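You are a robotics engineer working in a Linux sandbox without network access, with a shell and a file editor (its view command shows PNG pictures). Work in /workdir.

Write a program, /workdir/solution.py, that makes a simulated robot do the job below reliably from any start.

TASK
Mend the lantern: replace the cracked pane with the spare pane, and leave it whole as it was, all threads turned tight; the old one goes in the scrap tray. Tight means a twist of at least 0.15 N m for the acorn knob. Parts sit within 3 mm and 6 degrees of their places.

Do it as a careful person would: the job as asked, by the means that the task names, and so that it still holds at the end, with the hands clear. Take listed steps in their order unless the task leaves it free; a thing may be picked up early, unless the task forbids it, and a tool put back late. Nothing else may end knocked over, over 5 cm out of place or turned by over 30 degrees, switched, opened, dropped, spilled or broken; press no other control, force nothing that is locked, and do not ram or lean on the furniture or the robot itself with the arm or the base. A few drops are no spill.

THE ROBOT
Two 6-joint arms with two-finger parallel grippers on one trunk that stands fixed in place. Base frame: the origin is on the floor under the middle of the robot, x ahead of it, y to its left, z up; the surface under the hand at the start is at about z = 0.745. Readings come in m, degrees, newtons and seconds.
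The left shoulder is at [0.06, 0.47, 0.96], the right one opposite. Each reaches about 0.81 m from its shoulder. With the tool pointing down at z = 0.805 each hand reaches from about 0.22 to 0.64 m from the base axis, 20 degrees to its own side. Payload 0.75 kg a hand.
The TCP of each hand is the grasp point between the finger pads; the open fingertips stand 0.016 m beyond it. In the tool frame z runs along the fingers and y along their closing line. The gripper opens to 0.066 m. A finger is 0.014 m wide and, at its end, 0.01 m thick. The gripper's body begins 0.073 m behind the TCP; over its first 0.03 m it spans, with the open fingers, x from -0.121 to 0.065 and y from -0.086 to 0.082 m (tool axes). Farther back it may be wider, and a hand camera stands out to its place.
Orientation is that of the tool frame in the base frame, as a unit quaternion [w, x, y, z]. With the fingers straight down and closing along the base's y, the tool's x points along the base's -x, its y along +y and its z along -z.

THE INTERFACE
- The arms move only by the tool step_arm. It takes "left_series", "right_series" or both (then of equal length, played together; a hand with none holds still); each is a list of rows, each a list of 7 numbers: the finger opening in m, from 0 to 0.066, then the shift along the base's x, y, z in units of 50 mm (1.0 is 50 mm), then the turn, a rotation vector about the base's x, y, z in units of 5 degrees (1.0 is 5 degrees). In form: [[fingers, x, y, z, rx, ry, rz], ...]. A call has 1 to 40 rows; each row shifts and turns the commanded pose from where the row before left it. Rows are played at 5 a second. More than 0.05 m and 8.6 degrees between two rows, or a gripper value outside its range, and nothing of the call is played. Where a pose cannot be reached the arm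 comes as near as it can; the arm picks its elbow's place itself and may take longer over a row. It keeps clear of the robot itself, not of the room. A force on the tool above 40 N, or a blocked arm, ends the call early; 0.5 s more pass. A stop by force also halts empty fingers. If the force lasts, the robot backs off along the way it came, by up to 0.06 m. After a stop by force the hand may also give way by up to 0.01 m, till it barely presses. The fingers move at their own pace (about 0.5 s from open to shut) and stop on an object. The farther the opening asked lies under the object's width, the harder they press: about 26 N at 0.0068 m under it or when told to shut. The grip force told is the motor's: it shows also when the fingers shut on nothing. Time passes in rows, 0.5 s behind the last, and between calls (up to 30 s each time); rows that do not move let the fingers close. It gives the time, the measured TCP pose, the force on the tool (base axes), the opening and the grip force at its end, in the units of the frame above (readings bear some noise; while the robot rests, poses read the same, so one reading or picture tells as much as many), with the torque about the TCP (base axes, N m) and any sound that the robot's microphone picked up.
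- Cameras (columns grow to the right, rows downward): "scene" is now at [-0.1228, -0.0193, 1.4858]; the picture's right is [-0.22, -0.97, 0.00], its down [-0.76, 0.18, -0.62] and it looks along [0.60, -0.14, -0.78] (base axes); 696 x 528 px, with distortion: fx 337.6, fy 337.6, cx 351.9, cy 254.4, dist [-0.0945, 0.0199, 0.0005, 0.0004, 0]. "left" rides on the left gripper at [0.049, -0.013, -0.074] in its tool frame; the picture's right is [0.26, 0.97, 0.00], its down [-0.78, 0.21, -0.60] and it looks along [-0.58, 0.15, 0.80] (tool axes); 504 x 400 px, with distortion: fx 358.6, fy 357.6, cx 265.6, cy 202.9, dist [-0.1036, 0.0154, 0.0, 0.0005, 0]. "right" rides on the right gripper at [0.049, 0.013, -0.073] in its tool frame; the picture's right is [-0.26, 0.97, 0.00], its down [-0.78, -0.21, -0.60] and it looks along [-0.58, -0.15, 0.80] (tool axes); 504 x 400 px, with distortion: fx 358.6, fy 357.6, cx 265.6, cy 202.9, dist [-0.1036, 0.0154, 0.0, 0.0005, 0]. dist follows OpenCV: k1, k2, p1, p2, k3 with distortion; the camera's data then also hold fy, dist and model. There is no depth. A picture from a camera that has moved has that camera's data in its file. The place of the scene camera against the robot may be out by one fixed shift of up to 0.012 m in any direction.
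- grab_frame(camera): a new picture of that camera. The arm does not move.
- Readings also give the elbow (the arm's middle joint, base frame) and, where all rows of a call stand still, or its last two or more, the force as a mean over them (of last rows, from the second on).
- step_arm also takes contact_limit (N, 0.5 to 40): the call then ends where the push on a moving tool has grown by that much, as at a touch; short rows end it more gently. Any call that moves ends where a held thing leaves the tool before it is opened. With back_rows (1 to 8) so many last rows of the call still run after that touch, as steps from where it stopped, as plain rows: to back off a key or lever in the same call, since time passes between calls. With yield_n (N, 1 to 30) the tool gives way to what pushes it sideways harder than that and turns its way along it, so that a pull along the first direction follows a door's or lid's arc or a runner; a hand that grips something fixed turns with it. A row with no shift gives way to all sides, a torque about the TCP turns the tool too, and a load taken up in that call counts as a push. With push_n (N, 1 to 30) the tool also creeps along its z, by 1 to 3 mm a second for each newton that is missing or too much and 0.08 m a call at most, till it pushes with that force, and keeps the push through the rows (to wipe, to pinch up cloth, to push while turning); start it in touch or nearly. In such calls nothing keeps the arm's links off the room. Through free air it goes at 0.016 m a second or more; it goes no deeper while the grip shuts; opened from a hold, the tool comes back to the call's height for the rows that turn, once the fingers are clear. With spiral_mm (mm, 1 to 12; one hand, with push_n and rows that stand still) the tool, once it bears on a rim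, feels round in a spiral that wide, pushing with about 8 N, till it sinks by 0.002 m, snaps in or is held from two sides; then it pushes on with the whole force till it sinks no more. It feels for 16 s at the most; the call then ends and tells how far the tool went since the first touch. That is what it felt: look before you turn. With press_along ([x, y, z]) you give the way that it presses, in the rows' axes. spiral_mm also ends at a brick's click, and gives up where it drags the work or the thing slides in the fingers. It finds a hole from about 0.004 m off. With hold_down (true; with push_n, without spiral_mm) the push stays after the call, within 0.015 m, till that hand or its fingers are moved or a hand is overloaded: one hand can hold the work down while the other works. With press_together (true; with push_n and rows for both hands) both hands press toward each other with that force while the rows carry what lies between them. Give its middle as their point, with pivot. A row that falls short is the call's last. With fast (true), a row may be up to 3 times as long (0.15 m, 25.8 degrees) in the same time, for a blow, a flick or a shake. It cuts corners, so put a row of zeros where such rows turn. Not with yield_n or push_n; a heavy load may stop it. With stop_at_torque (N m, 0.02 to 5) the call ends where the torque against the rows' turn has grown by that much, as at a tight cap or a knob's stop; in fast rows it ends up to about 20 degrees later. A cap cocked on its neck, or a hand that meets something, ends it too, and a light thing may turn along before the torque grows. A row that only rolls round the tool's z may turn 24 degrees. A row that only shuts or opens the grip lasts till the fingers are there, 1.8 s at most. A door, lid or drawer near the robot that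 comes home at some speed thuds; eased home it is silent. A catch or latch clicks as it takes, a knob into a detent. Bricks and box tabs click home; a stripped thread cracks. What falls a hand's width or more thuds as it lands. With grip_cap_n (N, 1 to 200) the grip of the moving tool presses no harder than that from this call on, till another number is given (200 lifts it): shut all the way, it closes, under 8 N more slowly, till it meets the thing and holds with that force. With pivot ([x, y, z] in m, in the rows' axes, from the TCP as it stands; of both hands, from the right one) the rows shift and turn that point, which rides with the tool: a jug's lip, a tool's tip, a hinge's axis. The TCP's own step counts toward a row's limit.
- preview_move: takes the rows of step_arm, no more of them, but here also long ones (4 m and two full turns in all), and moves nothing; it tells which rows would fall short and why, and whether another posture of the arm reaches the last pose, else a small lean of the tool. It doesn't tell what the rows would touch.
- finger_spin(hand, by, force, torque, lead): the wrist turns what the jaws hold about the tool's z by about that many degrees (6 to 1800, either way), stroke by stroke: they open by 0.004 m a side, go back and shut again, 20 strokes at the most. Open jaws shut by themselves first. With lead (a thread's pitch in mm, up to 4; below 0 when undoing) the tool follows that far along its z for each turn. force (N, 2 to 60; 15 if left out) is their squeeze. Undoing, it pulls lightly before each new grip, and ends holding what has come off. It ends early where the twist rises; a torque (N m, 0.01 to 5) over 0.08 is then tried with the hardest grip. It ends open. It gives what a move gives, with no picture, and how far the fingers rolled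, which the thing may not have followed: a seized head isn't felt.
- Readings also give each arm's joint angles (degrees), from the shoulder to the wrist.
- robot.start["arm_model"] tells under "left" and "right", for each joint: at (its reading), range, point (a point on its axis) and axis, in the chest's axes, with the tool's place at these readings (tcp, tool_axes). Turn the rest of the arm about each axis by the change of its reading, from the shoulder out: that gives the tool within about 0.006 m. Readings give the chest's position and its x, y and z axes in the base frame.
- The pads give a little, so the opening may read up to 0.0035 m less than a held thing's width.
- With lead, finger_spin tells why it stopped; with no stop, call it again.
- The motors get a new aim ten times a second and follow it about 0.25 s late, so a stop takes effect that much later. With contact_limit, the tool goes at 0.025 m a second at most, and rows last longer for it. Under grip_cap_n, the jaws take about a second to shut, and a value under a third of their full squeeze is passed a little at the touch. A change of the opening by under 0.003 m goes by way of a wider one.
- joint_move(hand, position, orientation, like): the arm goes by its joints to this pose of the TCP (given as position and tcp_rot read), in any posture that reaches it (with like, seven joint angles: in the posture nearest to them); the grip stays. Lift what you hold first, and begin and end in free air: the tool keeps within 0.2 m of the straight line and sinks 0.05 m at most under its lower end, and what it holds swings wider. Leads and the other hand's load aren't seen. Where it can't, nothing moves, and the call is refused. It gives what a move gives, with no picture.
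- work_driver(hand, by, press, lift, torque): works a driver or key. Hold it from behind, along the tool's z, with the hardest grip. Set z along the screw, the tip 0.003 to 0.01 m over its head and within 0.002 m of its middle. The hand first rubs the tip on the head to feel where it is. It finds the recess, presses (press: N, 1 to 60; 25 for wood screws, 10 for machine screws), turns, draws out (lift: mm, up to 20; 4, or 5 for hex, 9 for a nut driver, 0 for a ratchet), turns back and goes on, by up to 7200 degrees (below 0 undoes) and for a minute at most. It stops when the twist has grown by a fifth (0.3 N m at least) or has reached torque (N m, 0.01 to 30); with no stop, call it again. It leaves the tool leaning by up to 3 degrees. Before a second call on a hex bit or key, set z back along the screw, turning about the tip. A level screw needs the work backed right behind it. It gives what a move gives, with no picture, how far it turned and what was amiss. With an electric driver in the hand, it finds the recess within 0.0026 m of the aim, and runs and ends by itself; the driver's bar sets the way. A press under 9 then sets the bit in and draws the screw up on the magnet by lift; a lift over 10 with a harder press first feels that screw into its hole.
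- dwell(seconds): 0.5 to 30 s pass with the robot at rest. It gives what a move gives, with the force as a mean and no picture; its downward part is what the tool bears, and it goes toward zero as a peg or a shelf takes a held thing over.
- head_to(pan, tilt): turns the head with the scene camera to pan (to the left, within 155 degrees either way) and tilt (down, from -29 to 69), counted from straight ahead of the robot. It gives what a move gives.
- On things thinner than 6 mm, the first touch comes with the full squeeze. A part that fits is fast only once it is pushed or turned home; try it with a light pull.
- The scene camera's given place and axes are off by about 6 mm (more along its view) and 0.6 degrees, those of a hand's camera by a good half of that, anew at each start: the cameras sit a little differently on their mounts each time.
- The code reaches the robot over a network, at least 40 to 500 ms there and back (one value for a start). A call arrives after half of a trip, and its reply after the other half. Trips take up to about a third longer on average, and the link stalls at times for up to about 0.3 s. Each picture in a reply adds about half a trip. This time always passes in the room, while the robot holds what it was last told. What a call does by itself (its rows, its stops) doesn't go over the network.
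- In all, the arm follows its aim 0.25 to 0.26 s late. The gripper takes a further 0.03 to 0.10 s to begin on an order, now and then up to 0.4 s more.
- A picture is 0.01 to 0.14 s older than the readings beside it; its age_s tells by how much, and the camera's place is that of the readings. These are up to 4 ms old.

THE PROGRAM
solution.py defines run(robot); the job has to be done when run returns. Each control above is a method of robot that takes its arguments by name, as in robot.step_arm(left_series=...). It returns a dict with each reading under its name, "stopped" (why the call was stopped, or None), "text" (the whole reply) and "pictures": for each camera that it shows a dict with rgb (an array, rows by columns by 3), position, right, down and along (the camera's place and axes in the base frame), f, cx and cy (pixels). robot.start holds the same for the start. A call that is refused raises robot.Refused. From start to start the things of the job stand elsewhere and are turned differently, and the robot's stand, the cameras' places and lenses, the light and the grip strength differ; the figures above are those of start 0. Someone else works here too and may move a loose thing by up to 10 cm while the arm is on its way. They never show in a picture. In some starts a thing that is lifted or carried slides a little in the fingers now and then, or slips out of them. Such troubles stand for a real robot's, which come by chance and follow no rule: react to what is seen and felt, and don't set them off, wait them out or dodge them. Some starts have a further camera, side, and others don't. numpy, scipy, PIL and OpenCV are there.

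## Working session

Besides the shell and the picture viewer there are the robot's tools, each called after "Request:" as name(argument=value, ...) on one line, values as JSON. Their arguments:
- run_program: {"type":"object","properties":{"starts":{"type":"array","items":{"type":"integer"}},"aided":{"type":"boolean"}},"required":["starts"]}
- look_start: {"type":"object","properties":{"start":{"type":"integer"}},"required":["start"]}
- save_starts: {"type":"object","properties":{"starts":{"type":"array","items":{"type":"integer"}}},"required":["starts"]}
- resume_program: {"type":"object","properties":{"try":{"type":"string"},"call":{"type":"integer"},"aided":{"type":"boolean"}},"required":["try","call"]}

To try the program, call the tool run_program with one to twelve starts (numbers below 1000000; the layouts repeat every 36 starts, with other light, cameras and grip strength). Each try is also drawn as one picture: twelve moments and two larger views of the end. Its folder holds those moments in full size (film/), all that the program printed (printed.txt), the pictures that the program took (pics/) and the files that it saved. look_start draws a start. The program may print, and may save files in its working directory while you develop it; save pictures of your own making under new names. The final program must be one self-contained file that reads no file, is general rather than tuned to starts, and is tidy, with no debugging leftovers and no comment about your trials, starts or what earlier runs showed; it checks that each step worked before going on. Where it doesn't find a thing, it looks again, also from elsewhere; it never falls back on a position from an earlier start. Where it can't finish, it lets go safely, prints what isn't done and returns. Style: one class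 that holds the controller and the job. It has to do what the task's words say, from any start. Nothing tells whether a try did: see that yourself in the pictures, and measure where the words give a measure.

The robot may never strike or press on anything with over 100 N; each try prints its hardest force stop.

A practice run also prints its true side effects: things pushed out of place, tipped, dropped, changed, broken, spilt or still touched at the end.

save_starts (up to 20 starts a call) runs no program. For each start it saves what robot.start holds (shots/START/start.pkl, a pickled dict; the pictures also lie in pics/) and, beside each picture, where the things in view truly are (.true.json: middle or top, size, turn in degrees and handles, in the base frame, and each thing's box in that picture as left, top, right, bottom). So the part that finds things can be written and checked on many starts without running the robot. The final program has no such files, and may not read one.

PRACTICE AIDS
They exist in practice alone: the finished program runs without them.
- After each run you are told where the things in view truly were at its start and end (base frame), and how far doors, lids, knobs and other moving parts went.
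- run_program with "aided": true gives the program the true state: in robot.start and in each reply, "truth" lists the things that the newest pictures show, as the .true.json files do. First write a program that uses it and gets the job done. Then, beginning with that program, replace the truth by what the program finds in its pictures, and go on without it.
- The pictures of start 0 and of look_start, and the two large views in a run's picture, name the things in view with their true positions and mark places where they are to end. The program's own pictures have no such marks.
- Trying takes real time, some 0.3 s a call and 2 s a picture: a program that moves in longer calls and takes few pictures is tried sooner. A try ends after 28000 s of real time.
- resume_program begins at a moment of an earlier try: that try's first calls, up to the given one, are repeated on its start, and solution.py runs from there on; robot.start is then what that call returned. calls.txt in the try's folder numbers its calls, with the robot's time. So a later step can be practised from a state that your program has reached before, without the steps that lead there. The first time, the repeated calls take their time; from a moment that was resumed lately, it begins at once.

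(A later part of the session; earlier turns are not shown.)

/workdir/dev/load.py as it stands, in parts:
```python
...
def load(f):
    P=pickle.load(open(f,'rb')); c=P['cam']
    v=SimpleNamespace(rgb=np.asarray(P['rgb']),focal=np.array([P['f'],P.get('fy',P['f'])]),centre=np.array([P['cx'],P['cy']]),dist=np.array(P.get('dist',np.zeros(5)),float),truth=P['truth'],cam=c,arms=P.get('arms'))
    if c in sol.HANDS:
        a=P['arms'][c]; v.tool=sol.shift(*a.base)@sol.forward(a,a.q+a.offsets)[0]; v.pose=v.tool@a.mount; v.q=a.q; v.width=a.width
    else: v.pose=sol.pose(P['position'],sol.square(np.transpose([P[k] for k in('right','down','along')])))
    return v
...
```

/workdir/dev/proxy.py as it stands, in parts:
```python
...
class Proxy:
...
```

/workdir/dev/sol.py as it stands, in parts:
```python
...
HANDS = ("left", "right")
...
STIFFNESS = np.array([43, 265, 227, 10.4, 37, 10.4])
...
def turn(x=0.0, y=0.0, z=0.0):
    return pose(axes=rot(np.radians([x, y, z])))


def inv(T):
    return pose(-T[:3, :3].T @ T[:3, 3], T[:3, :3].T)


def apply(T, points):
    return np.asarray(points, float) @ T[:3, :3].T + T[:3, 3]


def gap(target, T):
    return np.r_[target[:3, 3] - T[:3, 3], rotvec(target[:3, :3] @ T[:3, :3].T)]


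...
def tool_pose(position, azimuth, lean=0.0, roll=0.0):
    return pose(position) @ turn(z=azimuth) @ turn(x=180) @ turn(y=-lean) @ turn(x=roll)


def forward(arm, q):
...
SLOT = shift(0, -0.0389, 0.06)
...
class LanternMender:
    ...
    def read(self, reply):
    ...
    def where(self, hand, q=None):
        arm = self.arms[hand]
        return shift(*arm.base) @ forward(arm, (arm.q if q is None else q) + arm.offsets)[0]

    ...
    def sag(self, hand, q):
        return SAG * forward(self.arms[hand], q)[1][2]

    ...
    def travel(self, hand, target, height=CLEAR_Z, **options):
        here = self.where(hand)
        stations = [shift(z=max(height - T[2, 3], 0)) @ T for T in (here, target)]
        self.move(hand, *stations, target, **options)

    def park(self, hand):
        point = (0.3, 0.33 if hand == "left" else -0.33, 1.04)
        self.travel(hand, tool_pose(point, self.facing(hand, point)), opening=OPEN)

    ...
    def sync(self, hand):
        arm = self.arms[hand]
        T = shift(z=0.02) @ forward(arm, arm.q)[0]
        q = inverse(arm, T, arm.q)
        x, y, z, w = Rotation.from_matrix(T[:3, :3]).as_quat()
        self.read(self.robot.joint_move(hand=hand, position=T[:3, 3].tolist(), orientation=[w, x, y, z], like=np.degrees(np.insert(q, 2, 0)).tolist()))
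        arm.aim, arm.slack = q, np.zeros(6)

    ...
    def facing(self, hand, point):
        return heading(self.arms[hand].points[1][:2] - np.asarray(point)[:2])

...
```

View /workdir/start0/pics/000_scene.png

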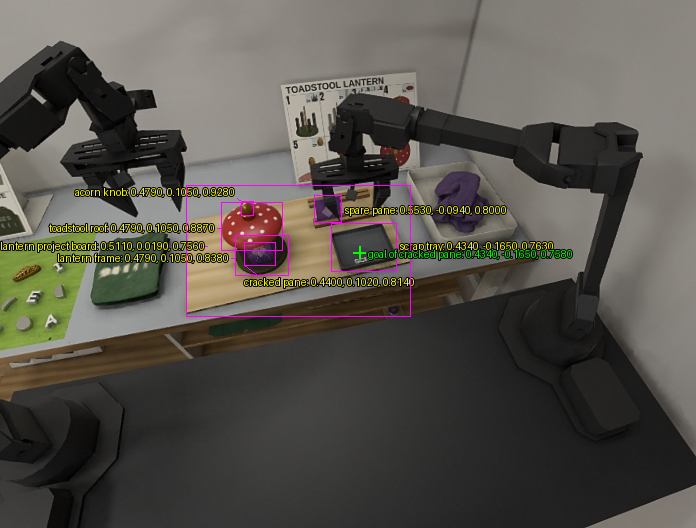

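```bash
cd /workdir/dev; cat > t18.py <<'E'
from sol import *; from load import *; import sys,glob
d=glob.glob(f'/workdir/runs/{sys.argv[1]}*')[0]; a,b=int(sys.argv[2]),int(sys.argv[3]); hand=sys.argv[4]
n,S=pickle.load(open(sorted(glob.glob(d+'/state_*.pkl'))[-1],'rb')); j=LanternMender.__new__(LanternMender); j.__dict__.update(S)
f=open(d+'/aims.pkl','rb'); last=None
np.set_printoptions(precision=2,suppress=True,linewidth=220,formatter={'float':lambda x:f'{x:5.2f}'})
while True:
    try: n,h,aim,q,slack,T=pickle.load(f)
    except EOFError: break
    if h!=hand: continue
    if last is not None and a<=n<=b:
        print(n,'daim',np.degrees(aim-last[0]),'dq',np.degrees(q-last[1]),'lag',np.degrees(aim-q-j.sag(h,q)),'p',apply(inv(j.lantern@SLOT),T[:3,3])*1e3)
    last=aim,q
E
python3 t18.py 024 186 225 right
python3 - <<'E'
import json,glob,numpy as np
for s in range(36):
    T={}
    for f in glob.glob(f'/workdir/shots/{s}/pics/*.true.json'):
        for t in json.load(open(f))['things']:
            if 'centre' in t: T[t['name']]=t
    L=T['lantern frame']; c=T.get('cracked pane')
    if c:
        a=np.radians(L['yaw']); d=np.array(c['centre'][:2])-L['centre'][:2]; print(s,np.round([d@[np.cos(a),np.sin(a)],d@[-np.sin(a),np.cos(a)]],3),L['yaw'],end='; ')
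E
```

```text
186 daim [ 3.19 -19.17 23.49 -2.39 -15.37  4.53] dq [ 3.01 -17.73 22.30 -2.22 -14.76  4.61] lag [ 0.04 -0.59  0.38 -0.09 -0.05 -0.07] p [158.99 -2.93 177.10]
188 daim [-1.95 32.46 -17.47  2.07 -23.57 -6.19] dq [-1.74 31.53 -17.88  1.91 -23.36 -6.33] lag [-0.18  0.71  0.80  0.06 -0.21  0.07] p [-1.48  0.61 73.37]
189 daim [ 0.11  0.33  1.00 -0.06 -1.35  0.20] dq [ 0.02  0.31  1.02 -0.11 -1.32  0.13] lag [-0.08  0.73  0.78  0.10 -0.24  0.14] p [ 0.68  0.61 66.47]
191 daim [ 0.14  2.73  1.02 -0.17 -3.49  0.24] dq [ 0.05  2.67  1.45 -0.51 -4.11  0.73] lag [ 0.00  0.78  0.33  0.44  0.38 -0.35] p [ 0.97  0.78 40.03]
192 daim [ 0.07 -0.04 -0.48  0.25  0.59 -0.30] dq [ 0.18  0.03  0.02 -0.08  0.05  0.24] lag [-0.10  0.71 -0.18  0.77  0.92 -0.89] p [ 1.30 -0.72 39.53]
193 daim [-0.18 -0.07 -0.50  0.27  0.58 -0.46] dq [-0.03  0.00 -0.29  0.89  1.11 -1.17] lag [-0.25  0.64 -0.39  0.14  0.39 -0.18] p [ 2.97 -1.70 39.29]
194 daim [-0.17 -0.06 -0.26 -0.24 -0.43  0.27] dq [-0.12 -0.01 -0.29 -0.49  0.00  0.63] lag [-0.30  0.60 -0.36  0.39 -0.04 -0.54] p [ 1.17  0.09 41.17]
195 daim [-0.00 -0.04  0.05  0.06 -0.44 -0.17] dq [-0.01 -0.01 -0.09 -0.25 -0.25  0.29] lag [-0.29  0.57 -0.22  0.70 -0.23 -1.00] p [-0.17  0.56 42.25]
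197 daim [ 0.00  0.00  0.00  0.00  0.00  0.00] dq [-0.06  0.01 -0.11  0.40  0.02 -0.54] lag [-0.23  0.56 -0.11  0.30 -0.25 -0.46] p [-0.72  0.48 42.76]
199 daim [ 0.23 -0.56  0.11 -0.30  0.25  0.46] dq [ 0.13 -0.02  0.06 -0.75 -0.00  0.72] lag [-0.13  0.02 -0.06  0.75  0.00 -0.72] p [-0.43  0.45 42.64]
200 daim [-0.01 -1.02 -1.25  0.69  2.60 -0.63] dq [-0.04 -0.04 -1.09  0.82  2.23 -0.80] lag [-0.10 -0.95 -0.22  0.62  0.37 -0.55] p [-0.21 -0.36 45.81]
201 daim [-0.04 -0.60 -0.06 -0.07  0.38  0.09] dq [-0.04 -0.57 -0.13  0.09  0.70 -0.13] lag [-0.11 -0.98 -0.15  0.46  0.06 -0.33] p [ 0.22 -0.12 50.70]
202 daim [ 0.00 -0.26  0.76 -0.10 -1.04  0.15] dq [-0.03 -0.25  0.26  0.45 -0.74 -0.23] lag [-0.07 -0.99  0.35 -0.10 -0.23  0.04] p [-0.87 -0.63 52.67]
204 daim [ 0.08 -1.73 -0.20 -0.58  1.76  0.40] dq [-0.05 -1.84  0.01  0.09  1.14 -0.10] lag [ 0.06 -0.88  0.15 -0.76  0.39  0.55] p [ 0.00 -0.34 67.69]
206 daim [ 0.09 -1.86 -1.73 -0.61  3.39  0.43] dq [ 0.35 -1.91 -1.25 -1.11  3.55  0.71] lag [-0.21 -0.84 -0.31 -0.26  0.23  0.27] p [ 1.57 -1.51 87.10]
207 daim [-0.28  0.13 -0.03  0.39 -0.54 -0.23] dq [ 0.03 -0.09  0.01 -0.27 -0.02  0.49] lag [-0.52 -0.63 -0.35  0.40 -0.29 -0.45] p [ 1.48 -1.32 87.88]
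208 daim [-0.25  0.20  0.06  0.55 -0.46 -0.52] dq [-0.10 -0.02 -0.03  0.33 -0.08 -0.07] lag [-0.67 -0.41 -0.26  0.62 -0.68 -0.90] p [ 1.07 -0.98 88.39]
210 daim [-0.19 -2.40 -2.24  0.51  4.41 -0.77] dq [-0.17 -1.90 -1.91  0.77  3.40 -1.02] lag [-0.70 -0.91 -0.57  0.36  0.33 -0.65] p [-0.18 -0.88 112.34]
212 daim [-0.03 -1.44 -2.12 -0.36  3.94  0.35] dq [-0.12 -1.46 -2.55  0.20  4.29 -0.12] lag [-0.60 -0.88 -0.14 -0.21 -0.02 -0.18] p [-0.38 -0.15 135.22]
214 daim [ 0.20 -1.24 -2.16 -0.40  3.39  0.28] dq [-0.30 -1.29 -1.97 -1.14  2.96  0.89] lag [-0.10 -0.84 -0.32  0.54  0.42 -0.79] p [-0.59  5.34 155.21]
215 daim [ 0.43  0.10  0.60  0.63 -0.18 -0.48] dq [ 0.24 -0.03 -0.06  0.97  0.12 -1.16] lag [ 0.08 -0.71  0.34  0.19  0.12 -0.11] p [-0.42  0.79 155.66]
216 daim [ 0.14  0.13  0.49 -0.21 -0.39  0.46] dq [ 0.21 -0.00  0.44 -0.05 -0.33  0.14] lag [ 0.02 -0.58  0.38  0.03  0.06  0.21] p [ 0.63 -0.99 153.26]
218 daim [-0.10  0.56  1.73 -0.13 -2.49  0.36] dq [-0.04 -0.08  1.67  0.02 -2.26  0.40] lag [-0.04  0.06  0.44 -0.13 -0.17  0.17] p [ 1.51 -0.70 146.72]
219 daim [-0.03  0.60  0.22 -0.19 -0.49  0.01] dq [ 0.07  0.03  0.21 -0.26 -0.42  0.23] lag [-0.14  0.63  0.45 -0.06 -0.23 -0.06] p [ 1.25 -0.79 145.80]
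220 daim [-0.12  0.38 -0.01  0.03 -0.05 -0.26] dq [-0.04  0.07  0.19  0.10 -0.44 -0.16] lag [-0.22  0.95  0.25 -0.14  0.16 -0.16] p [ 0.83 -0.63 144.70]
221 daim [-0.04  0.35 -0.38 -0.06  0.48 -0.07] dq [-0.02  0.49  0.01 -0.46  0.46  0.02] lag [-0.24  0.81 -0.14  0.26  0.17 -0.25] p [ 2.21  0.62 139.34]
222 daim [-0.01  0.17 -0.76  0.36  0.75 -0.02] dq [-0.10  0.19 -0.46  0.71  0.45 -0.63] lag [-0.15  0.80 -0.44 -0.09  0.47  0.35] p [ 1.40 -0.08 139.89]
223 daim [ 0.08  0.05 -0.52 -0.27  0.61  0.47] dq [-0.01  0.13 -0.62 -0.34  0.71  0.60] lag [-0.06  0.71 -0.34 -0.02  0.37  0.22] p [ 0.61  0.82 141.59]
224 daim [ 0.14 -0.03 -0.10  0.05  0.22 -0.05] dq [ 0.08  0.01 -0.01 -0.13  0.02  0.32] lag [ 0.00  0.68 -0.43  0.15  0.57 -0.15] p [ 0.62  0.38 141.58]
0 [ 0.    -0.039] -86.0; 1 [ 0.    -0.039] -89.0; 2 [-0.    -0.039] -97.0; 3 [ 0.001 -0.039] -117.0; 4 [-0.    -0.039] -97.0; 5 [ 0.001 -0.039] -143.0; 7 [ 0.    -0.039] -56.0; 8 [ 0.    -0.039] -108.0; 9 [-0.    -0.039] -120.0; 10 [ 0.    -0.039] -96.0; 11 [-0.001 -0.039] -51.0; 12 [-0.    -0.039] -97.0; 13 [-0.    -0.039] -84.0; 14 [ 0.    -0.039] -61.0; 15 [ 0.001 -0.039] -115.0; 16 [ 0.    -0.039] -71.0; 18 [-0.001 -0.039] -115.0; 19 [-0.001 -0.039] -62.0; 20 [-0.001 -0.04 ] -79.0; 21 [ 0.001 -0.04 ] -101.0; 22 [-0.001 -0.039] -68.0; 23 [-0.001 -0.039] -115.0; 24 [-0.    -0.039] -103.0; 25 [-0.    -0.039] -94.0; 26 [ 0.001 -0.039] -133.0; 27 [ 0.001 -0.039] -76.0; 28 [ 0.    -0.038] -99.0; 29 [ 0.    -0.038] -110.0; 30 [-0.   -0.04] -56.0; 31 [ 0.    -0.038] -83.0; 32 [ 0.   -0.04] -133.0; 33 [-0.   -0.04] -106.0; 34 [ 0.001 -0.039] -139.0; 
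```

```bash
cd /workdir/dev; python3 - <<'E'
import pickle,numpy as np
f=open('/workdir/runs/024_start25/calls.pkl','rb')
while True:
    try: n,name,k,r=pickle.load(f)
    except EOFError: break
    if 214<=n<=230 and 'right_position' in r: print(n,r['t'],r['right_position'],r['right_tcp_rot'],r['right_joint angles'],r['right_ft_force'],[np.round(x,2).tolist() for x in k.get('right_series',[])][:2])
    if n==224: print(r['text'])
E
python3 -c "
import pickle;P=pickle.load(open('/workdir/runs/024_start25/c239_right.pkl','rb'));print({k:v for k,v in P.items() if k not in('rgb','arms','truth')})"
```

```text
214 394.7 [0.3054, 0.0066, 0.9719] [0.239, -0.513, 0.815, 0.126] [63.4, 17.1, 0.0, 89.7, -2.6, 42.1, 0.3] [0.6, 1.8, -3.4] [[0.0, -0.02, -0.01, 0.4, -0.02, -0.05, -0.01], [0.0, 0.0, 0.0, 0.0, 0.0, 0.0, 0.0]]
215 395.8 [0.3013, 0.0085, 0.9723] [0.236, -0.519, 0.811, 0.13] [63.7, 17.1, 0.0, 89.6, -1.8, 42.1, -0.6] [2.5, 5.2, -1.4] [[0.0, -0.12, 0.01, -0.1, -0.06, 0.11, 0.14], [0.0, 0.0, 0.0, 0.0, 0.0, 0.0, 0.0]]
216 396.9 [0.2992, 0.0084, 0.9699] [0.235, -0.52, 0.811, 0.13] [63.9, 17.0, 0.0, 90.1, -1.8, 41.7, -0.5] [4.9, 6.9, 0.8] [[0.0, -0.02, -0.01, -0.08, -0.03, 0.03, -0.04], [0.0, 0.0, 0.0, 0.0, 0.0, 0.0, 0.0]]
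218 398.3 [0.2989, 0.0075, 0.9634] [0.239, -0.516, 0.811, 0.134] [63.9, 17.0, 0.0, 91.7, -1.8, 39.6, 0.0] [1.6, 3.0, 1.0] [[0.0, 0.02, -0.01, -0.25, 0.04, -0.0, -0.06], [0.0, 0.0, 0.0, 0.0, 0.0, 0.0, 0.0]]
219 399.5 [0.2989, 0.0078, 0.9625] [0.241, -0.516, 0.811, 0.134] [63.9, 17.0, 0.0, 92.0, -1.9, 39.0, 0.0] [-0.5, -0.8, 0.6] [[0.0, 0.02, 0.0, -0.12, -0.08, -0.0, 0.01], [0.0, 0.0, 0.0, 0.0, 0.0, 0.0, 0.0]]
220 400.6 [0.2992, 0.0081, 0.9614] [0.242, -0.516, 0.81, 0.135] [63.9, 17.1, 0.0, 92.1, -1.9, 38.7, 0.0] [0.2, 1.4, 3.2] [[0.0, 0.02, -0.01, -0.07, -0.07, 0.01, 0.02], [0.0, 0.0, 0.0, 0.0, 0.0, 0.0, 0.0]]
221 401.7 [0.2997, 0.0063, 0.956] [0.237, -0.519, 0.811, 0.128] [63.9, 17.6, 0.0, 92.1, -2.4, 39.2, -0.1] [-1.9, -5.2, -0.5] [[0.0, 0.01, 0.0, -0.03, -0.09, 0.02, 0.0], [0.0, 0.0, 0.0, 0.0, 0.0, 0.0, 0.0]]
222 402.8 [0.2995, 0.0073, 0.9565] [0.234, -0.52, 0.811, 0.13] [63.8, 17.7, 0.0, 91.7, -1.7, 39.6, -0.5] [-3.4, -6.4, -1.5] [[0.0, 0.0, 0.03, 0.04, 0.0, 0.07, -0.02], [0.0, 0.0, 0.0, 0.0, 0.0, 0.0, 0.0]]
223 404.0 [0.3007, 0.0076, 0.9582] [0.233, -0.517, 0.813, 0.128] [63.8, 17.8, 0.0, 91.1, -2.1, 40.2, 0.1] [-2.9, -6.1, -1.3] [[0.0, 0.0, 0.01, 0.04, -0.02, 0.01, -0.05], [0.0, 0.0, 0.0, 0.0, 0.0, 0.0, 0.0]]
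224 405.1 [0.3003, 0.0078, 0.9582] [0.233, -0.516, 0.814, 0.128] [63.9, 17.9, 0.0, 91.1, -2.3, 40.3, 0.5] [-1.2, -5.1, -1.6] [[0.0, -0.03, 0.01, 0.01, -0.01, 0.01, 0.03], [0.0, 0.0, 0.0, 0.0, 0.0, 0.0, 0.0]]
t: 405.1
left_position: [0.3018, 0.3271, 1.0459]
left_tcp_rot: [0.023, 0.286, 0.958, -0.01]
left_ft_force: [0.5, 0.2, -0.1]
left_ft_torque: [-0.02, -0.02, 0.04]
left_grip_width: 0.0659
left_grip_force: 0.1
left_joint angles: [30.3, -16.5, 0.0, 110.2, 0.5, 83.6, -3.1]
left_elbow: [0.0348, 0.4843, 1.2663]
right_position: [0.3003, 0.0078, 0.9582]
right_tcp_rot: [0.233, -0.516, 0.814, 0.128]
right_ft_force: [-1.2, -5.1, -1.6]
right_ft_torque: [0.21, -0.04, 0.02]
right_grip_width: 0.0019
right_grip_force: 33.1
right_joint angles: [63.9, 17.9, 0.0, 91.1, -2.3, 40.3, 0.5]
right_elbow: [0.1275, -0.336, 1.2268]
right joints allow a turn about the tool's z of: [170.0, -170.0]
chest position: [-0.0001, -0.0001, 0.96]
chest axes: [[1.0, 0.0, 0.0], [0.0, 1.0, 0.0], [0.0, 0.0, 1.0]]
225 408.7 [0.3, 0.0083, 0.9586] [0.233, -0.516, 0.814, 0.128] [63.9, 17.9, 0.0, 91.0, -2.3, 40.4, 0.5] [-1.4, -4.3, -0.4] []
227 411.0 [0.3, 0.0085, 0.9587] [0.233, -0.516, 0.814, 0.128] [63.9, 17.9, 0.0, 90.9, -2.3, 40.4, 0.5] [-0.7, -2.7, -0.2] []
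229 413.3 [0.3, 0.0086, 0.9587] [0.233, -0.516, 0.814, 0.128] [63.9, 17.9, 0.0, 90.9, -2.3, 40.4, 0.5] [-0.7, -2.8, -2.0] []
{'position': array([ 0.2536, -0.0582,  0.9967]), 'right': array([-0.7788,  0.6195,  0.0975]), 'down': array([0.313 , 0.2493, 0.9164]), 'along': array([ 0.5434,  0.7443, -0.3881]), 'f': 358.6, 'cx': 265.6, 'cy': 202.9, 'fy': 357.6, 'dist': array([-0.1036,  0.0154,  0.    ,  0.0005,  0.    ]), 'model': 'radial', 'age_s': 0.02, 'cam': 'right'}
```

```bash
cd /workdir/dev; cat > t19.py <<'E'
from sol import *; from load import *; import sys,glob
d=glob.glob(f'/workdir/runs/{sys.argv[1]}*')[0]; a,b=int(sys.argv[2]),int(sys.argv[3]); hand=sys.argv[4]
n,S=pickle.load(open(sorted(glob.glob(d+'/state_*.pkl'))[-1],'rb')); j=LanternMender.__new__(LanternMender); j.__dict__.update(S)
f=open(d+'/calls.pkl','rb'); R={}
while True:
    try: n,name,k,r=pickle.load(f); R[n]=r
    except EOFError: break
f=open(d+'/aims.pkl','rb'); last=None
np.set_printoptions(precision=2,suppress=True,linewidth=220,formatter={'float':lambda x:f'{x:5.2f}'})
while True:
    try: n,h,aim,q,slack,T=pickle.load(f)
    except EOFError: break
    if h!=hand: continue
    if last is not None and a<=n<=b:
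        tau=forward(j.arms[h],q)[1].T@np.r_[R[n][h+'_ft_force'],R[n][h+'_ft_torque']]
        print(n,'dq',np.degrees(q-last[1]),'lag',np.degrees(aim-q-j.sag(h,q)),'tau/K',np.degrees(-tau/STIFFNESS),'tau',-tau)
    last=aim,q
E
python3 t19.py 024 210 225 right; python3 t19.py 024 72 90 left
```

```text
210 dq [-0.17 -1.90 -1.91  0.77  3.40 -1.02] lag [-0.70 -0.91 -0.57  0.36  0.33 -0.65] tau/K [-1.02 -0.58 -0.43 -1.20 -0.58 -0.07] tau [-0.76 -2.66 -1.72 -0.22 -0.38 -0.01]
212 dq [-0.12 -1.46 -2.55  0.20  4.29 -0.12] lag [-0.60 -0.88 -0.14 -0.21 -0.02 -0.18] tau/K [-1.03 -0.38 -0.23 -1.43 -0.01 -0.34] tau [-0.78 -1.78 -0.90 -0.26 -0.01 -0.06]
214 dq [-0.30 -1.29 -1.97 -1.14  2.96  0.89] lag [-0.10 -0.84 -0.32  0.54  0.42 -0.79] tau/K [-0.21 -0.36 -0.17 -0.69  0.23 -0.25] tau [-0.16 -1.67 -0.67 -0.13  0.15 -0.04]
215 dq [ 0.24 -0.03 -0.06  0.97  0.12 -1.16] lag [ 0.08 -0.71  0.34  0.19  0.12 -0.11] tau/K [-0.04 -0.13  0.29  0.15  1.61 -0.04] tau [-0.03 -0.62  1.14  0.03  1.04 -0.01]
216 dq [ 0.21 -0.00  0.44 -0.05 -0.33  0.14] lag [ 0.02 -0.58  0.38  0.03  0.06  0.21] tau/K [ 0.94  0.04  0.59  0.93  2.09 -0.10] tau [ 0.70  0.19  2.32  0.17  1.35 -0.02]
218 dq [-0.04 -0.08  1.67  0.02 -2.26  0.40] lag [-0.04  0.06  0.44 -0.13 -0.17  0.17] tau/K [ 0.06  0.09  0.30  0.30  0.87  0.11] tau [ 0.05  0.41  1.18  0.06  0.57  0.02]
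219 dq [ 0.07  0.03  0.21 -0.26 -0.42  0.23] lag [-0.14  0.63  0.45 -0.06 -0.23 -0.06] tau/K [-0.05  0.07 -0.00 -0.43 -0.15 -0.24] tau [-0.04  0.32 -0.02 -0.08 -0.09 -0.04]
220 dq [-0.04  0.07  0.19  0.10 -0.44 -0.16] lag [-0.22  0.95  0.25 -0.14  0.16 -0.16] tau/K [-0.29  0.33  0.36 -0.13  0.62 -0.00] tau [-0.22  1.54  1.44 -0.02  0.40 -0.00]
221 dq [-0.02  0.49  0.01 -0.46  0.46  0.02] lag [-0.24  0.81 -0.14  0.26  0.17 -0.25] tau/K [ 0.43 -0.02 -0.38  0.20 -1.26 -0.03] tau [ 0.32 -0.11 -1.51  0.04 -0.81 -0.01]
222 dq [-0.10  0.19 -0.46  0.71  0.45 -0.63] lag [-0.15  0.80 -0.44 -0.09  0.47  0.35] tau/K [-0.11 -0.14 -0.60 -0.17 -1.89 -0.02] tau [-0.08 -0.65 -2.37 -0.03 -1.22 -0.00]
223 dq [-0.01  0.13 -0.62 -0.34  0.71  0.60] lag [-0.06  0.71 -0.34 -0.02  0.37  0.22] tau/K [ 0.12 -0.12 -0.55 -0.35 -1.77 -0.24] tau [ 0.09 -0.56 -2.17 -0.06 -1.14 -0.04]
224 dq [ 0.08  0.01 -0.01 -0.13  0.02  0.32] lag [ 0.00  0.68 -0.43  0.15  0.57 -0.15] tau/K [ 0.84 -0.14 -0.45  0.49 -1.30 -0.09] tau [ 0.63 -0.66 -1.79  0.09 -0.84 -0.02]
73 dq [30.35 63.95 -80.57  0.31 17.27 -0.51] lag [-0.03  0.59  0.24  0.05 -0.39 -0.12] tau/K [-0.77 -0.32 -0.63 -1.36 -3.57  0.07] tau [-0.58 -1.49 -2.49 -0.25 -2.30  0.01]
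75 dq [-0.17 -2.08 14.36 -0.18 -12.32 -0.06] lag [-0.03 -0.57 -0.28 -0.06  0.15  0.39] tau/K [-0.31  0.29  0.82 -0.96  4.24  0.29] tau [-0.23  1.33  3.26 -0.17  2.74  0.05]
76 dq [ 0.04 -0.01 -0.90 -0.00  1.16  0.62] lag [ 0.06 -0.65 -0.67 -0.10  0.23  0.24] tau/K [ 0.28 -0.31  0.10  0.14  1.98 -0.01] tau [ 0.21 -1.45  0.38  0.02  1.28 -0.00]
77 dq [-0.05 -0.10 -0.76  0.04  0.45  0.06] lag [ 0.16 -0.60 -0.34 -0.19 -0.13 -0.02] tau/K [ 0.36 -0.42 -0.26  0.68  0.10  0.07] tau [ 0.27 -1.93 -1.02  0.12  0.06  0.01]
78 dq [ 0.23 -0.11  0.51 -0.33 -0.75 -0.04] lag [ 0.03 -0.54 -0.22  0.06  0.12 -0.17] tau/K [-0.09  0.16  0.74 -0.75  4.27 -0.15] tau [-0.07  0.75  2.93 -0.14  2.76 -0.03]
79 dq [-0.04 -0.21  0.71  0.17 -0.20 -0.05] lag [-0.12 -0.38 -0.73  0.23  0.48 -0.27] tau/K [ 0.22  0.19  0.81  0.53  4.60 -0.01] tau [ 0.17  0.86  3.20  0.10  2.97 -0.00]
80 dq [-0.05 -0.25 -0.57  0.21  0.65 -156.77] lag [-0.07 -0.13 -0.16  0.01 -0.17 -0.10] tau/K [-0.51 -0.30 -0.44 -0.41 -1.63  0.03] tau [-0.39 -1.37 -1.73 -0.07 -1.05  0.00]
81 dq [ 0.04  0.04  0.71 -0.12 -1.24  0.02] lag [-0.17 -0.12  0.25 -0.09 -0.35 -0.16] tau/K [ 0.28  0.26  0.58 -0.06  2.75  0.02] tau [ 0.21  1.21  2.30 -0.01  1.78  0.00]
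82 dq [-0.17  0.04 -0.02  0.01 -0.02 -0.17] lag [-0.00 -0.16  0.27 -0.10 -0.34  0.01] tau/K [ 0.23  0.14  0.35  0.82  1.61  0.11] tau [ 0.17  0.65  1.38  0.15  1.04  0.02]
83 dq [ 0.00 -0.30  0.60  0.02 -0.46 -0.15] lag [-0.00  1.52  0.18 -0.20  0.60  0.15] tau/K [-0.12  0.68  0.41 -0.58  0.00 -0.06] tau [-0.09  3.16  1.63 -0.10  0.00 -0.01]
84 dq [ 0.18  0.35 -0.30 -0.20  0.38 319.59] lag [-0.18  1.17  0.48  0.01  0.22  0.62] tau/K [-0.00  1.41  1.40 -0.08  3.42  0.21] tau [-0.00  6.51  5.55 -0.02  2.21  0.04]
85 dq [ 0.01 -0.17  0.27 -0.04 -0.22  0.26] lag [-0.01  0.17 -0.27  0.05  0.22 -0.26] tau/K [ 0.11  0.59  0.92  0.19  3.50  0.15] tau [ 0.08  2.71  3.63  0.03  2.26  0.03]
87 dq [-0.03  0.02  0.35  0.08 -0.15 -0.04] lag [ 0.02  0.15 -0.62 -0.04  0.36 -0.22] tau/K [-0.16  0.28  0.69 -0.09  3.36  0.05] tau [-0.12  1.29  2.73 -0.02  2.17  0.01]
88 dq [ 0.02 -0.13 -0.29 -0.12  0.27 -319.37] lag [ 0.00  0.28 -0.33  0.09  0.10 -0.23] tau/K [ 0.44 -0.24 -0.34  0.31 -1.27 -0.12] tau [ 0.33 -1.10 -1.36  0.06 -0.82 -0.02]
89 dq [ 0.02 -0.07 -0.22  0.14  0.63 -0.08] lag [-0.19  0.29 -0.59  0.28  0.27 -0.31] tau/K [-0.08 -0.38 -0.54  0.42 -1.96  0.03] tau [-0.06 -1.75 -2.14  0.08 -1.27  0.01]
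90 dq [-0.07  0.10 -0.35  0.00  0.26  0.04] lag [-0.12  0.19 -0.24  0.28  0.02 -0.36] tau/K [-0.14  0.14  0.32  0.17  1.53 -0.16] tau [-0.10  0.65  1.27  0.03  0.99 -0.03]
```

```bash
cd /workdir; cp solution.py dev/stub_full.py; cat > solution.py <<'E'
import sys; sys.path.insert(0,'/workdir/dev')
import sol
from sol import *
from proxy import *
def run(robot):
    r=Proxy(robot); j=LanternMender(r); r.job=j
    for h in HANDS: j.sync(h)
    for h in HANDS: j.park(h)
    p=(0.30,0.05,0.99); az=j.facing('right',p); T=tool_pose(p,az,30); j.travel('right',T); A=j.arms['right']
    R=turn(z=az)[:3,:3]; log=[]
    def step(tag,d,rows=1,rest=1):
        rep=j.read(r.step_arm(right_series=[[0.066,*map(float,R@np.array(d)/50/rows),0,0,0]]*rows+[[0.066,0,0,0,0,0,0]]*rest))
        e=gap(j.where('right'),T); log.append((tag,d,R.T@e[:3]*1e3,np.degrees(R.T@e[3:]),np.degrees(A.q),R.T@A.force))
    for i in range(6): step('zero',(0,0,0))
    for i in range(14): step('tan+',(0,0.3,0))
    for i in range(14): step('tan-',(0,-0.3,0))
    for i in range(14): step('rad+',(0.5,0,0))
    for i in range(14): step('rad-',(-0.5,0,0))
    for i in range(20): step('down',(0,0,-1))
    for i in range(4): step('down5',(0,0,-5),5)
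    for i in range(4): step('zero',(0,0,0),1,5)
    pickle.dump(log,open('log.pkl','wb'))
E
```

```text
(no output)
```

Request:
run_program(starts=[25])

```text
start 25: the program ran to its end; ended at 121 s after 95 calls; force stops 0; side effects: none; picture: runs/025_start25/film.png
truly, at the start (base frame, m): lantern frame middle [0.358, -0.122, 0.838], turned -94.0 degrees; spare pane middle [0.448, -0.224, 0.8], turned -92.0 degrees; green pane middle [0.397, -0.124, 0.814], turned 86.0 degrees; blue pane middle [0.361, -0.083, 0.814], turned 176.0 degrees; toadstool roof middle [0.358, -0.122, 0.887], turned -94.0 degrees; acorn knob middle [0.358, -0.122, 0.928], turned -94.0 degrees; cracked pane middle [0.319, -0.119, 0.814], turned -94.0 degrees; scrap tray top [0.324, -0.285, 0.758], turned -92.0 degrees; lantern project board middle [0.415, -0.108, 0.756], turned -92.0 degrees; scrap tray middle [0.324, -0.285, 0.763], turned -92.0 degrees; purple t-shirt middle [0.431, -0.588, 0.783]; laundry tray middle [0.427, -0.58, 0.772], turned -90.0 degrees; folded green t-shirt middle [0.407, 0.355, 0.776], turned -89.0 degrees
truly, at the end (base frame, m): lantern frame middle [0.358, -0.122, 0.838], turned -94.0 degrees; spare pane middle [0.448, -0.224, 0.8], turned -92.0 degrees; green pane middle [0.397, -0.124, 0.814], turned 86.0 degrees; blue pane middle [0.361, -0.083, 0.814], turned 176.0 degrees; toadstool roof middle [0.358, -0.122, 0.887], turned -94.0 degrees; acorn knob middle [0.358, -0.122, 0.928], turned -94.0 degrees; cracked pane middle [0.319, -0.119, 0.814], turned -94.0 degrees; scrap tray top [0.324, -0.285, 0.758], turned -92.0 degrees; lantern project board middle [0.415, -0.108, 0.756], turned -92.0 degrees;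 folded green t-shirt middle [0.407, 0.355, 0.776], turned -89.0 degrees; folded green t-shirt middle [0.417, 0.359, 0.755], turned -91.0 degrees; half moon middle [0.372, 0.553, 0.751], turned -65.0 degrees; scrap tray middle [0.324, -0.285, 0.763], turned -92.0 degrees; sign letter i middle [0.462, 0.58, 0.751], turned -55.0 degrees
```

```bash
cd /workdir; python3 - <<'E'
import pickle,numpy as np
np.set_printoptions(precision=2,suppress=True,linewidth=220,formatter={'float':lambda x:f'{x:5.1f}'})
L=pickle.load(open('runs/025_start25/log.pkl','rb')); c=np.zeros(3); q0=L[0][4]
for tag,d,p,w,q,F in L:
    c+=d; print(tag[:5].ljust(5),c,p,' '.join(f'{x:5.2f}' for x in q-q0))
E
```

```text
zero  [  0.0   0.0   0.0] [  0.4  -0.8  -2.5]  0.00  0.00  0.00  0.00  0.00  0.00
zero  [  0.0   0.0   0.0] [  0.2  -0.8  -2.4] -0.00  0.04 -0.09  0.00  0.04 -0.00
zero  [  0.0   0.0   0.0] [ -0.1  -0.8  -2.3] -0.00  0.09 -0.18  0.00  0.09 -0.00
zero  [  0.0   0.0   0.0] [ -0.1  -0.7  -2.2] -0.03  0.00 -0.01  0.06 -0.14 -0.05
zero  [  0.0   0.0   0.0] [ -0.3  -0.8  -2.1] -0.02  0.04 -0.09  0.06 -0.10 -0.04
zero  [  0.0   0.0   0.0] [ -0.4  -0.7  -2.1] -0.02  0.07 -0.13  0.06 -0.09 -0.05
tan+  [  0.0   0.3   0.0] [ -0.6  -0.7  -2.0] -0.02  0.08 -0.17  0.02 -0.08  0.07
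tan+  [  0.0   0.6   0.0] [ -0.7  -0.6  -1.9]  0.00  0.05 -0.11 -0.06 -0.20  0.13
tan+  [  0.0   0.9   0.0] [ -0.9  -0.1  -1.8] -0.07  0.10 -0.21 -0.02 -0.15  0.04
tan+  [  0.0   1.2   0.0] [ -1.1  -0.1  -1.7] -0.15  0.14 -0.30  0.28 -0.08 -0.34
tan+  [  0.0   1.5   0.0] [ -1.2  -0.0  -1.6] -0.16  0.16 -0.36  0.29 -0.04 -0.34
tan+  [  0.0   1.8   0.0] [ -1.3  -0.0  -1.5] -0.13  0.13 -0.28  0.19 -0.17 -0.27
tan+  [  0.0   2.1   0.0] [ -1.4  -0.0  -1.4] -0.13  0.15 -0.34  0.20 -0.14 -0.28
tan+  [  0.0   2.4   0.0] [ -1.6   0.5  -1.6] -0.19  0.18 -0.35  0.23 -0.16 -0.36
tan+  [  0.0   2.7   0.0] [ -1.6   0.8  -1.7] -0.23  0.19 -0.35  0.26 -0.17 -0.41
tan+  [  0.0   3.0   0.0] [ -1.8   0.8  -1.5] -0.23  0.23 -0.45  0.26 -0.11 -0.41
tan+  [  0.0   3.3   0.0] [ -1.8   1.1  -1.5] -0.27  0.24 -0.46  0.28 -0.10 -0.46
tan+  [  0.0   3.6   0.0] [ -1.9   2.7  -1.6] -0.46  0.25 -0.47  0.40 -0.11 -0.69
tan+  [  0.0   3.9   0.0] [ -1.9   2.7  -1.6] -0.46  0.25 -0.47  0.40 -0.11 -0.69
tan+  [  0.0   4.2   0.0] [ -2.0   2.7  -1.6] -0.46  0.28 -0.51  0.41 -0.10 -0.70
tan-  [  0.0   3.9   0.0] [ -2.0   2.7  -1.7] -0.46  0.28 -0.50  0.41 -0.11 -0.70
tan-  [  0.0   3.6   0.0] [ -2.2   2.8  -1.7] -0.47  0.31 -0.54  0.41 -0.10 -0.70
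tan-  [  0.0   3.3   0.0] [ -2.2   2.7  -1.6] -0.46  0.33 -0.59  0.41 -0.07 -0.70
tan-  [  0.0   3.0   0.0] [ -2.4   2.8  -1.6] -0.47  0.35 -0.63  0.41 -0.05 -0.70
tan-  [  0.0   2.7   0.0] [ -2.4   2.8  -1.6] -0.47  0.35 -0.63  0.41 -0.05 -0.70
tan-  [  0.0   2.4   0.0] [ -2.5   2.7  -1.6] -0.46  0.37 -0.66  0.41 -0.04 -0.70
tan-  [  0.0   2.1   0.0] [ -2.5   2.7  -1.6] -0.46  0.37 -0.66  0.41 -0.04 -0.70
tan-  [  0.0   1.8   0.0] [ -2.4   2.1  -1.6] -0.41  0.33 -0.57  0.44 -0.14 -0.50
tan-  [  0.0   1.5   0.0] [ -2.4   2.0  -1.6] -0.39  0.34 -0.59  0.43 -0.13 -0.47
tan-  [  0.0   1.2   0.0] [ -2.5   1.6  -1.7] -0.31  0.39 -0.67  0.26 -0.04 -0.32
tan-  [  0.0   0.9   0.0] [ -2.5   1.5  -1.7] -0.30  0.38 -0.65  0.25 -0.05 -0.30
tan-  [  0.0   0.6   0.0] [ -2.6   1.2  -1.9] -0.26  0.42 -0.69  0.22 -0.06 -0.26
tan-  [  0.0   0.3   0.0] [ -2.7   0.8  -2.0] -0.22  0.44 -0.69  0.20 -0.07 -0.20
tan-  [  0.0   0.0   0.0] [ -2.7   0.8  -2.0] -0.22  0.44 -0.69  0.20 -0.07 -0.20
rad+  [  0.5   0.0   0.0] [ -2.7   0.5  -2.0] -0.18  0.43 -0.68  0.17 -0.07 -0.15
rad+  [  1.0   0.0   0.0] [ -2.5   0.5  -2.2] -0.18  0.41 -0.61  0.17 -0.13 -0.15
rad+  [  1.5   0.0   0.0] [ -1.7   0.5  -4.2] -0.17  0.39 -0.23  0.12 -0.32 -0.12
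rad+  [  2.0   0.0   0.0] [ -1.6   0.5  -4.3] -0.16  0.36 -0.18  0.12 -0.36 -0.11
rad+  [  2.5   0.0   0.0] [ -0.6   0.4  -6.2] -0.17  0.29  0.28  0.20 -0.64 -0.16
rad+  [  3.0   0.0   0.0] [ -0.5   0.4  -6.3] -0.18  0.27  0.32  0.20 -0.67 -0.17
rad+  [  3.5   0.0   0.0] [  0.1   0.4  -8.1] -0.14  0.39  0.38  0.07 -0.51 -0.01
rad+  [  4.0   0.0   0.0] [  0.2   0.4  -8.1] -0.15  0.37  0.41  0.07 -0.52 -0.01
rad+  [  4.5   0.0   0.0] [  1.1   0.1  -9.4] -0.12  0.39  0.54  0.12 -0.41 -0.11
rad+  [  5.0   0.0   0.0] [  1.2   0.1  -9.4] -0.12  0.37  0.57  0.12 -0.42 -0.11
rad+  [  5.5   0.0   0.0] [  1.7   0.3 -10.1] -0.16  0.29  0.84  0.14 -0.61 -0.15
rad+  [  6.0   0.0   0.0] [  2.5   0.1 -11.6] -0.15  0.26  1.14  0.20 -0.76 -0.11
rad+  [  6.5   0.0   0.0] [  2.6   0.1 -11.5] -0.16  0.22  1.18  0.25 -0.78 -0.31
rad+  [  7.0   0.0   0.0] [  3.3   0.2 -12.4] -0.16  0.19  1.35  0.21 -0.76 -0.28
rad-  [  6.5   0.0   0.0] [  3.5   0.2 -12.3] -0.15  0.16  1.38  0.20 -0.76 -0.28
rad-  [  6.0   0.0   0.0] [  3.5   0.2 -12.1] -0.15  0.15  1.36  0.20 -0.73 -0.28
rad-  [  5.5   0.0   0.0] [  3.4   0.0 -11.7] -0.15  0.06  1.47  0.25 -0.91 -0.30
rad-  [  5.0   0.0   0.0] [  3.4   0.0 -11.4] -0.15  0.05  1.43  0.25 -0.86 -0.30
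rad-  [  4.5   0.0   0.0] [  3.3   0.1 -11.1] -0.16  0.07  1.35  0.25 -0.79 -0.30
rad-  [  4.0   0.0   0.0] [  3.2   0.0 -10.8] -0.12  0.01  1.41  0.12 -0.91 -0.10
rad-  [  3.5   0.0   0.0] [  2.2   0.0  -9.1] -0.13  0.07  1.05  0.17 -0.75 -0.14
rad-  [  3.0   0.0   0.0] [  2.1  -0.0  -8.8] -0.15 -0.02  1.20  0.25 -0.99 -0.25
rad-  [  2.5   0.0   0.0] [  1.2   0.2  -6.5] -0.15  0.02  0.71  0.17 -0.64 -0.23
rad-  [  2.0   0.0   0.0] [  1.1   0.2  -6.2] -0.15  0.03  0.64  0.17 -0.58 -0.22
rad-  [  1.5   0.0   0.0] [  0.0   0.1  -4.5] -0.13  0.05  0.36  0.13 -0.56 -0.18
rad-  [  1.0   0.0   0.0] [ -0.0   0.1  -4.3] -0.12  0.06  0.30  0.12 -0.52 -0.18
rad-  [  0.5   0.0   0.0] [ -1.2  -0.1  -2.6] -0.11  0.13 -0.07  0.15 -0.41 -0.14
rad-  [  0.0   0.0   0.0] [ -1.4  -0.1  -2.5] -0.11  0.17 -0.15  0.15 -0.36 -0.14
down  [  0.0   0.0  -1.0] [ -1.5  -0.1  -2.4] -0.11  0.18 -0.20  0.15 -0.33 -0.14
down  [  0.0   0.0  -2.0] [ -1.6  -0.1  -2.3] -0.11  0.21 -0.25  0.15 -0.30 -0.14
down  [  0.0   0.0  -3.0] [ -1.7   0.0  -2.2] -0.14  0.13 -0.09  0.21 -0.53 -0.20
down  [  0.0   0.0  -4.0] [ -1.7   0.0  -2.4] -0.14  0.13 -0.07  0.21 -0.57 -0.20
down  [  0.0   0.0  -5.0] [ -2.5  -0.1  -3.1] -0.15  0.25 -0.06  0.26 -0.84 -0.22
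down  [  0.0   0.0  -6.0] [ -2.7  -0.0  -3.3] -0.12  0.25  0.01  0.17 -1.00 -0.16
down  [  0.0   0.0  -7.0] [ -3.3   0.0  -4.2] -0.13  0.40 -0.06  0.18 -1.09 -0.17
down  [  0.0   0.0  -8.0] [ -2.9  -0.0  -5.9] -0.13  0.37  0.32  0.18 -1.43 -0.17
down  [  0.0   0.0  -9.0] [ -2.9  -0.0  -6.4] -0.15  0.44  0.28  0.27 -1.36 -0.24
down  [  0.0   0.0 -10.0] [ -3.0   0.0  -6.7] -0.14  0.41  0.42  0.21 -1.60 -0.26
down  [  0.0   0.0 -11.0] [ -2.6  -0.0  -8.5] -0.13  0.40  0.78  0.20 -1.95 -0.25
down  [  0.0   0.0 -12.0] [ -2.7  -0.0  -9.0] -0.13  0.44  0.81  0.20 -2.03 -0.25
down  [  0.0   0.0 -13.0] [ -3.6  -0.1  -9.8] -0.14  0.56  0.83  0.25 -2.31 -0.28
down  [  0.0   0.0 -14.0] [ -3.5   0.0 -10.5] -0.15  0.58  0.94  0.26 -2.44 -0.30
down  [  0.0   0.0 -15.0] [ -3.2  -0.0 -11.8] -0.15  0.56  1.22  0.26 -2.70 -0.29
down  [  0.0   0.0 -16.0] [ -2.9  -0.0 -13.2] -0.13  0.64  1.29  0.18 -2.68 -0.17
down  [  0.0   0.0 -17.0] [ -2.9   0.1 -15.0] -0.16  0.78  1.40  0.28 -2.83 -0.26
down  [  0.0   0.0 -18.0] [ -2.2   0.1 -16.5] -0.16  0.70  1.81  0.28 -3.17 -0.26
down  [  0.0   0.0 -19.0] [ -2.3   0.0 -16.7] -0.16  0.73  1.81  0.28 -3.19 -0.25
down  [  0.0   0.0 -20.0] [ -2.8   0.0 -16.8] -0.14  0.76  1.82  0.21 -3.35 -0.27
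down5 [  0.0   0.0 -25.0] [ -3.2   0.1 -22.4] -0.12  1.05  2.48  0.11 -4.39 -0.20
down5 [  0.0   0.0 -30.0] [ -2.7   0.1 -27.6] -0.14  1.24  3.14  0.19 -5.13 -0.19
down5 [  0.0   0.0 -35.0] [ -2.5   0.1 -32.8] -0.14  1.46  3.82  0.19 -6.02 -0.20
down5 [  0.0   0.0 -40.0] [ -2.8   0.0 -36.4] -0.13  1.70  4.13  0.19 -6.57 -0.19
zero  [  0.0   0.0 -40.0] [ -2.5  -0.1 -37.0] -0.12  1.68  4.28  0.18 -6.71 -0.18
zero  [  0.0   0.0 -40.0] [ -2.4  -0.0 -37.6] -0.15  1.74  4.26  0.29 -6.66 -0.26
zero  [  0.0   0.0 -40.0] [ -2.3   0.0 -38.1] -0.16  1.75  4.35  0.29 -6.75 -0.27
zero  [  0.0   0.0 -40.0] [ -2.4   0.1 -38.6] -0.17  1.79  4.39  0.30 -6.83 -0.29
```

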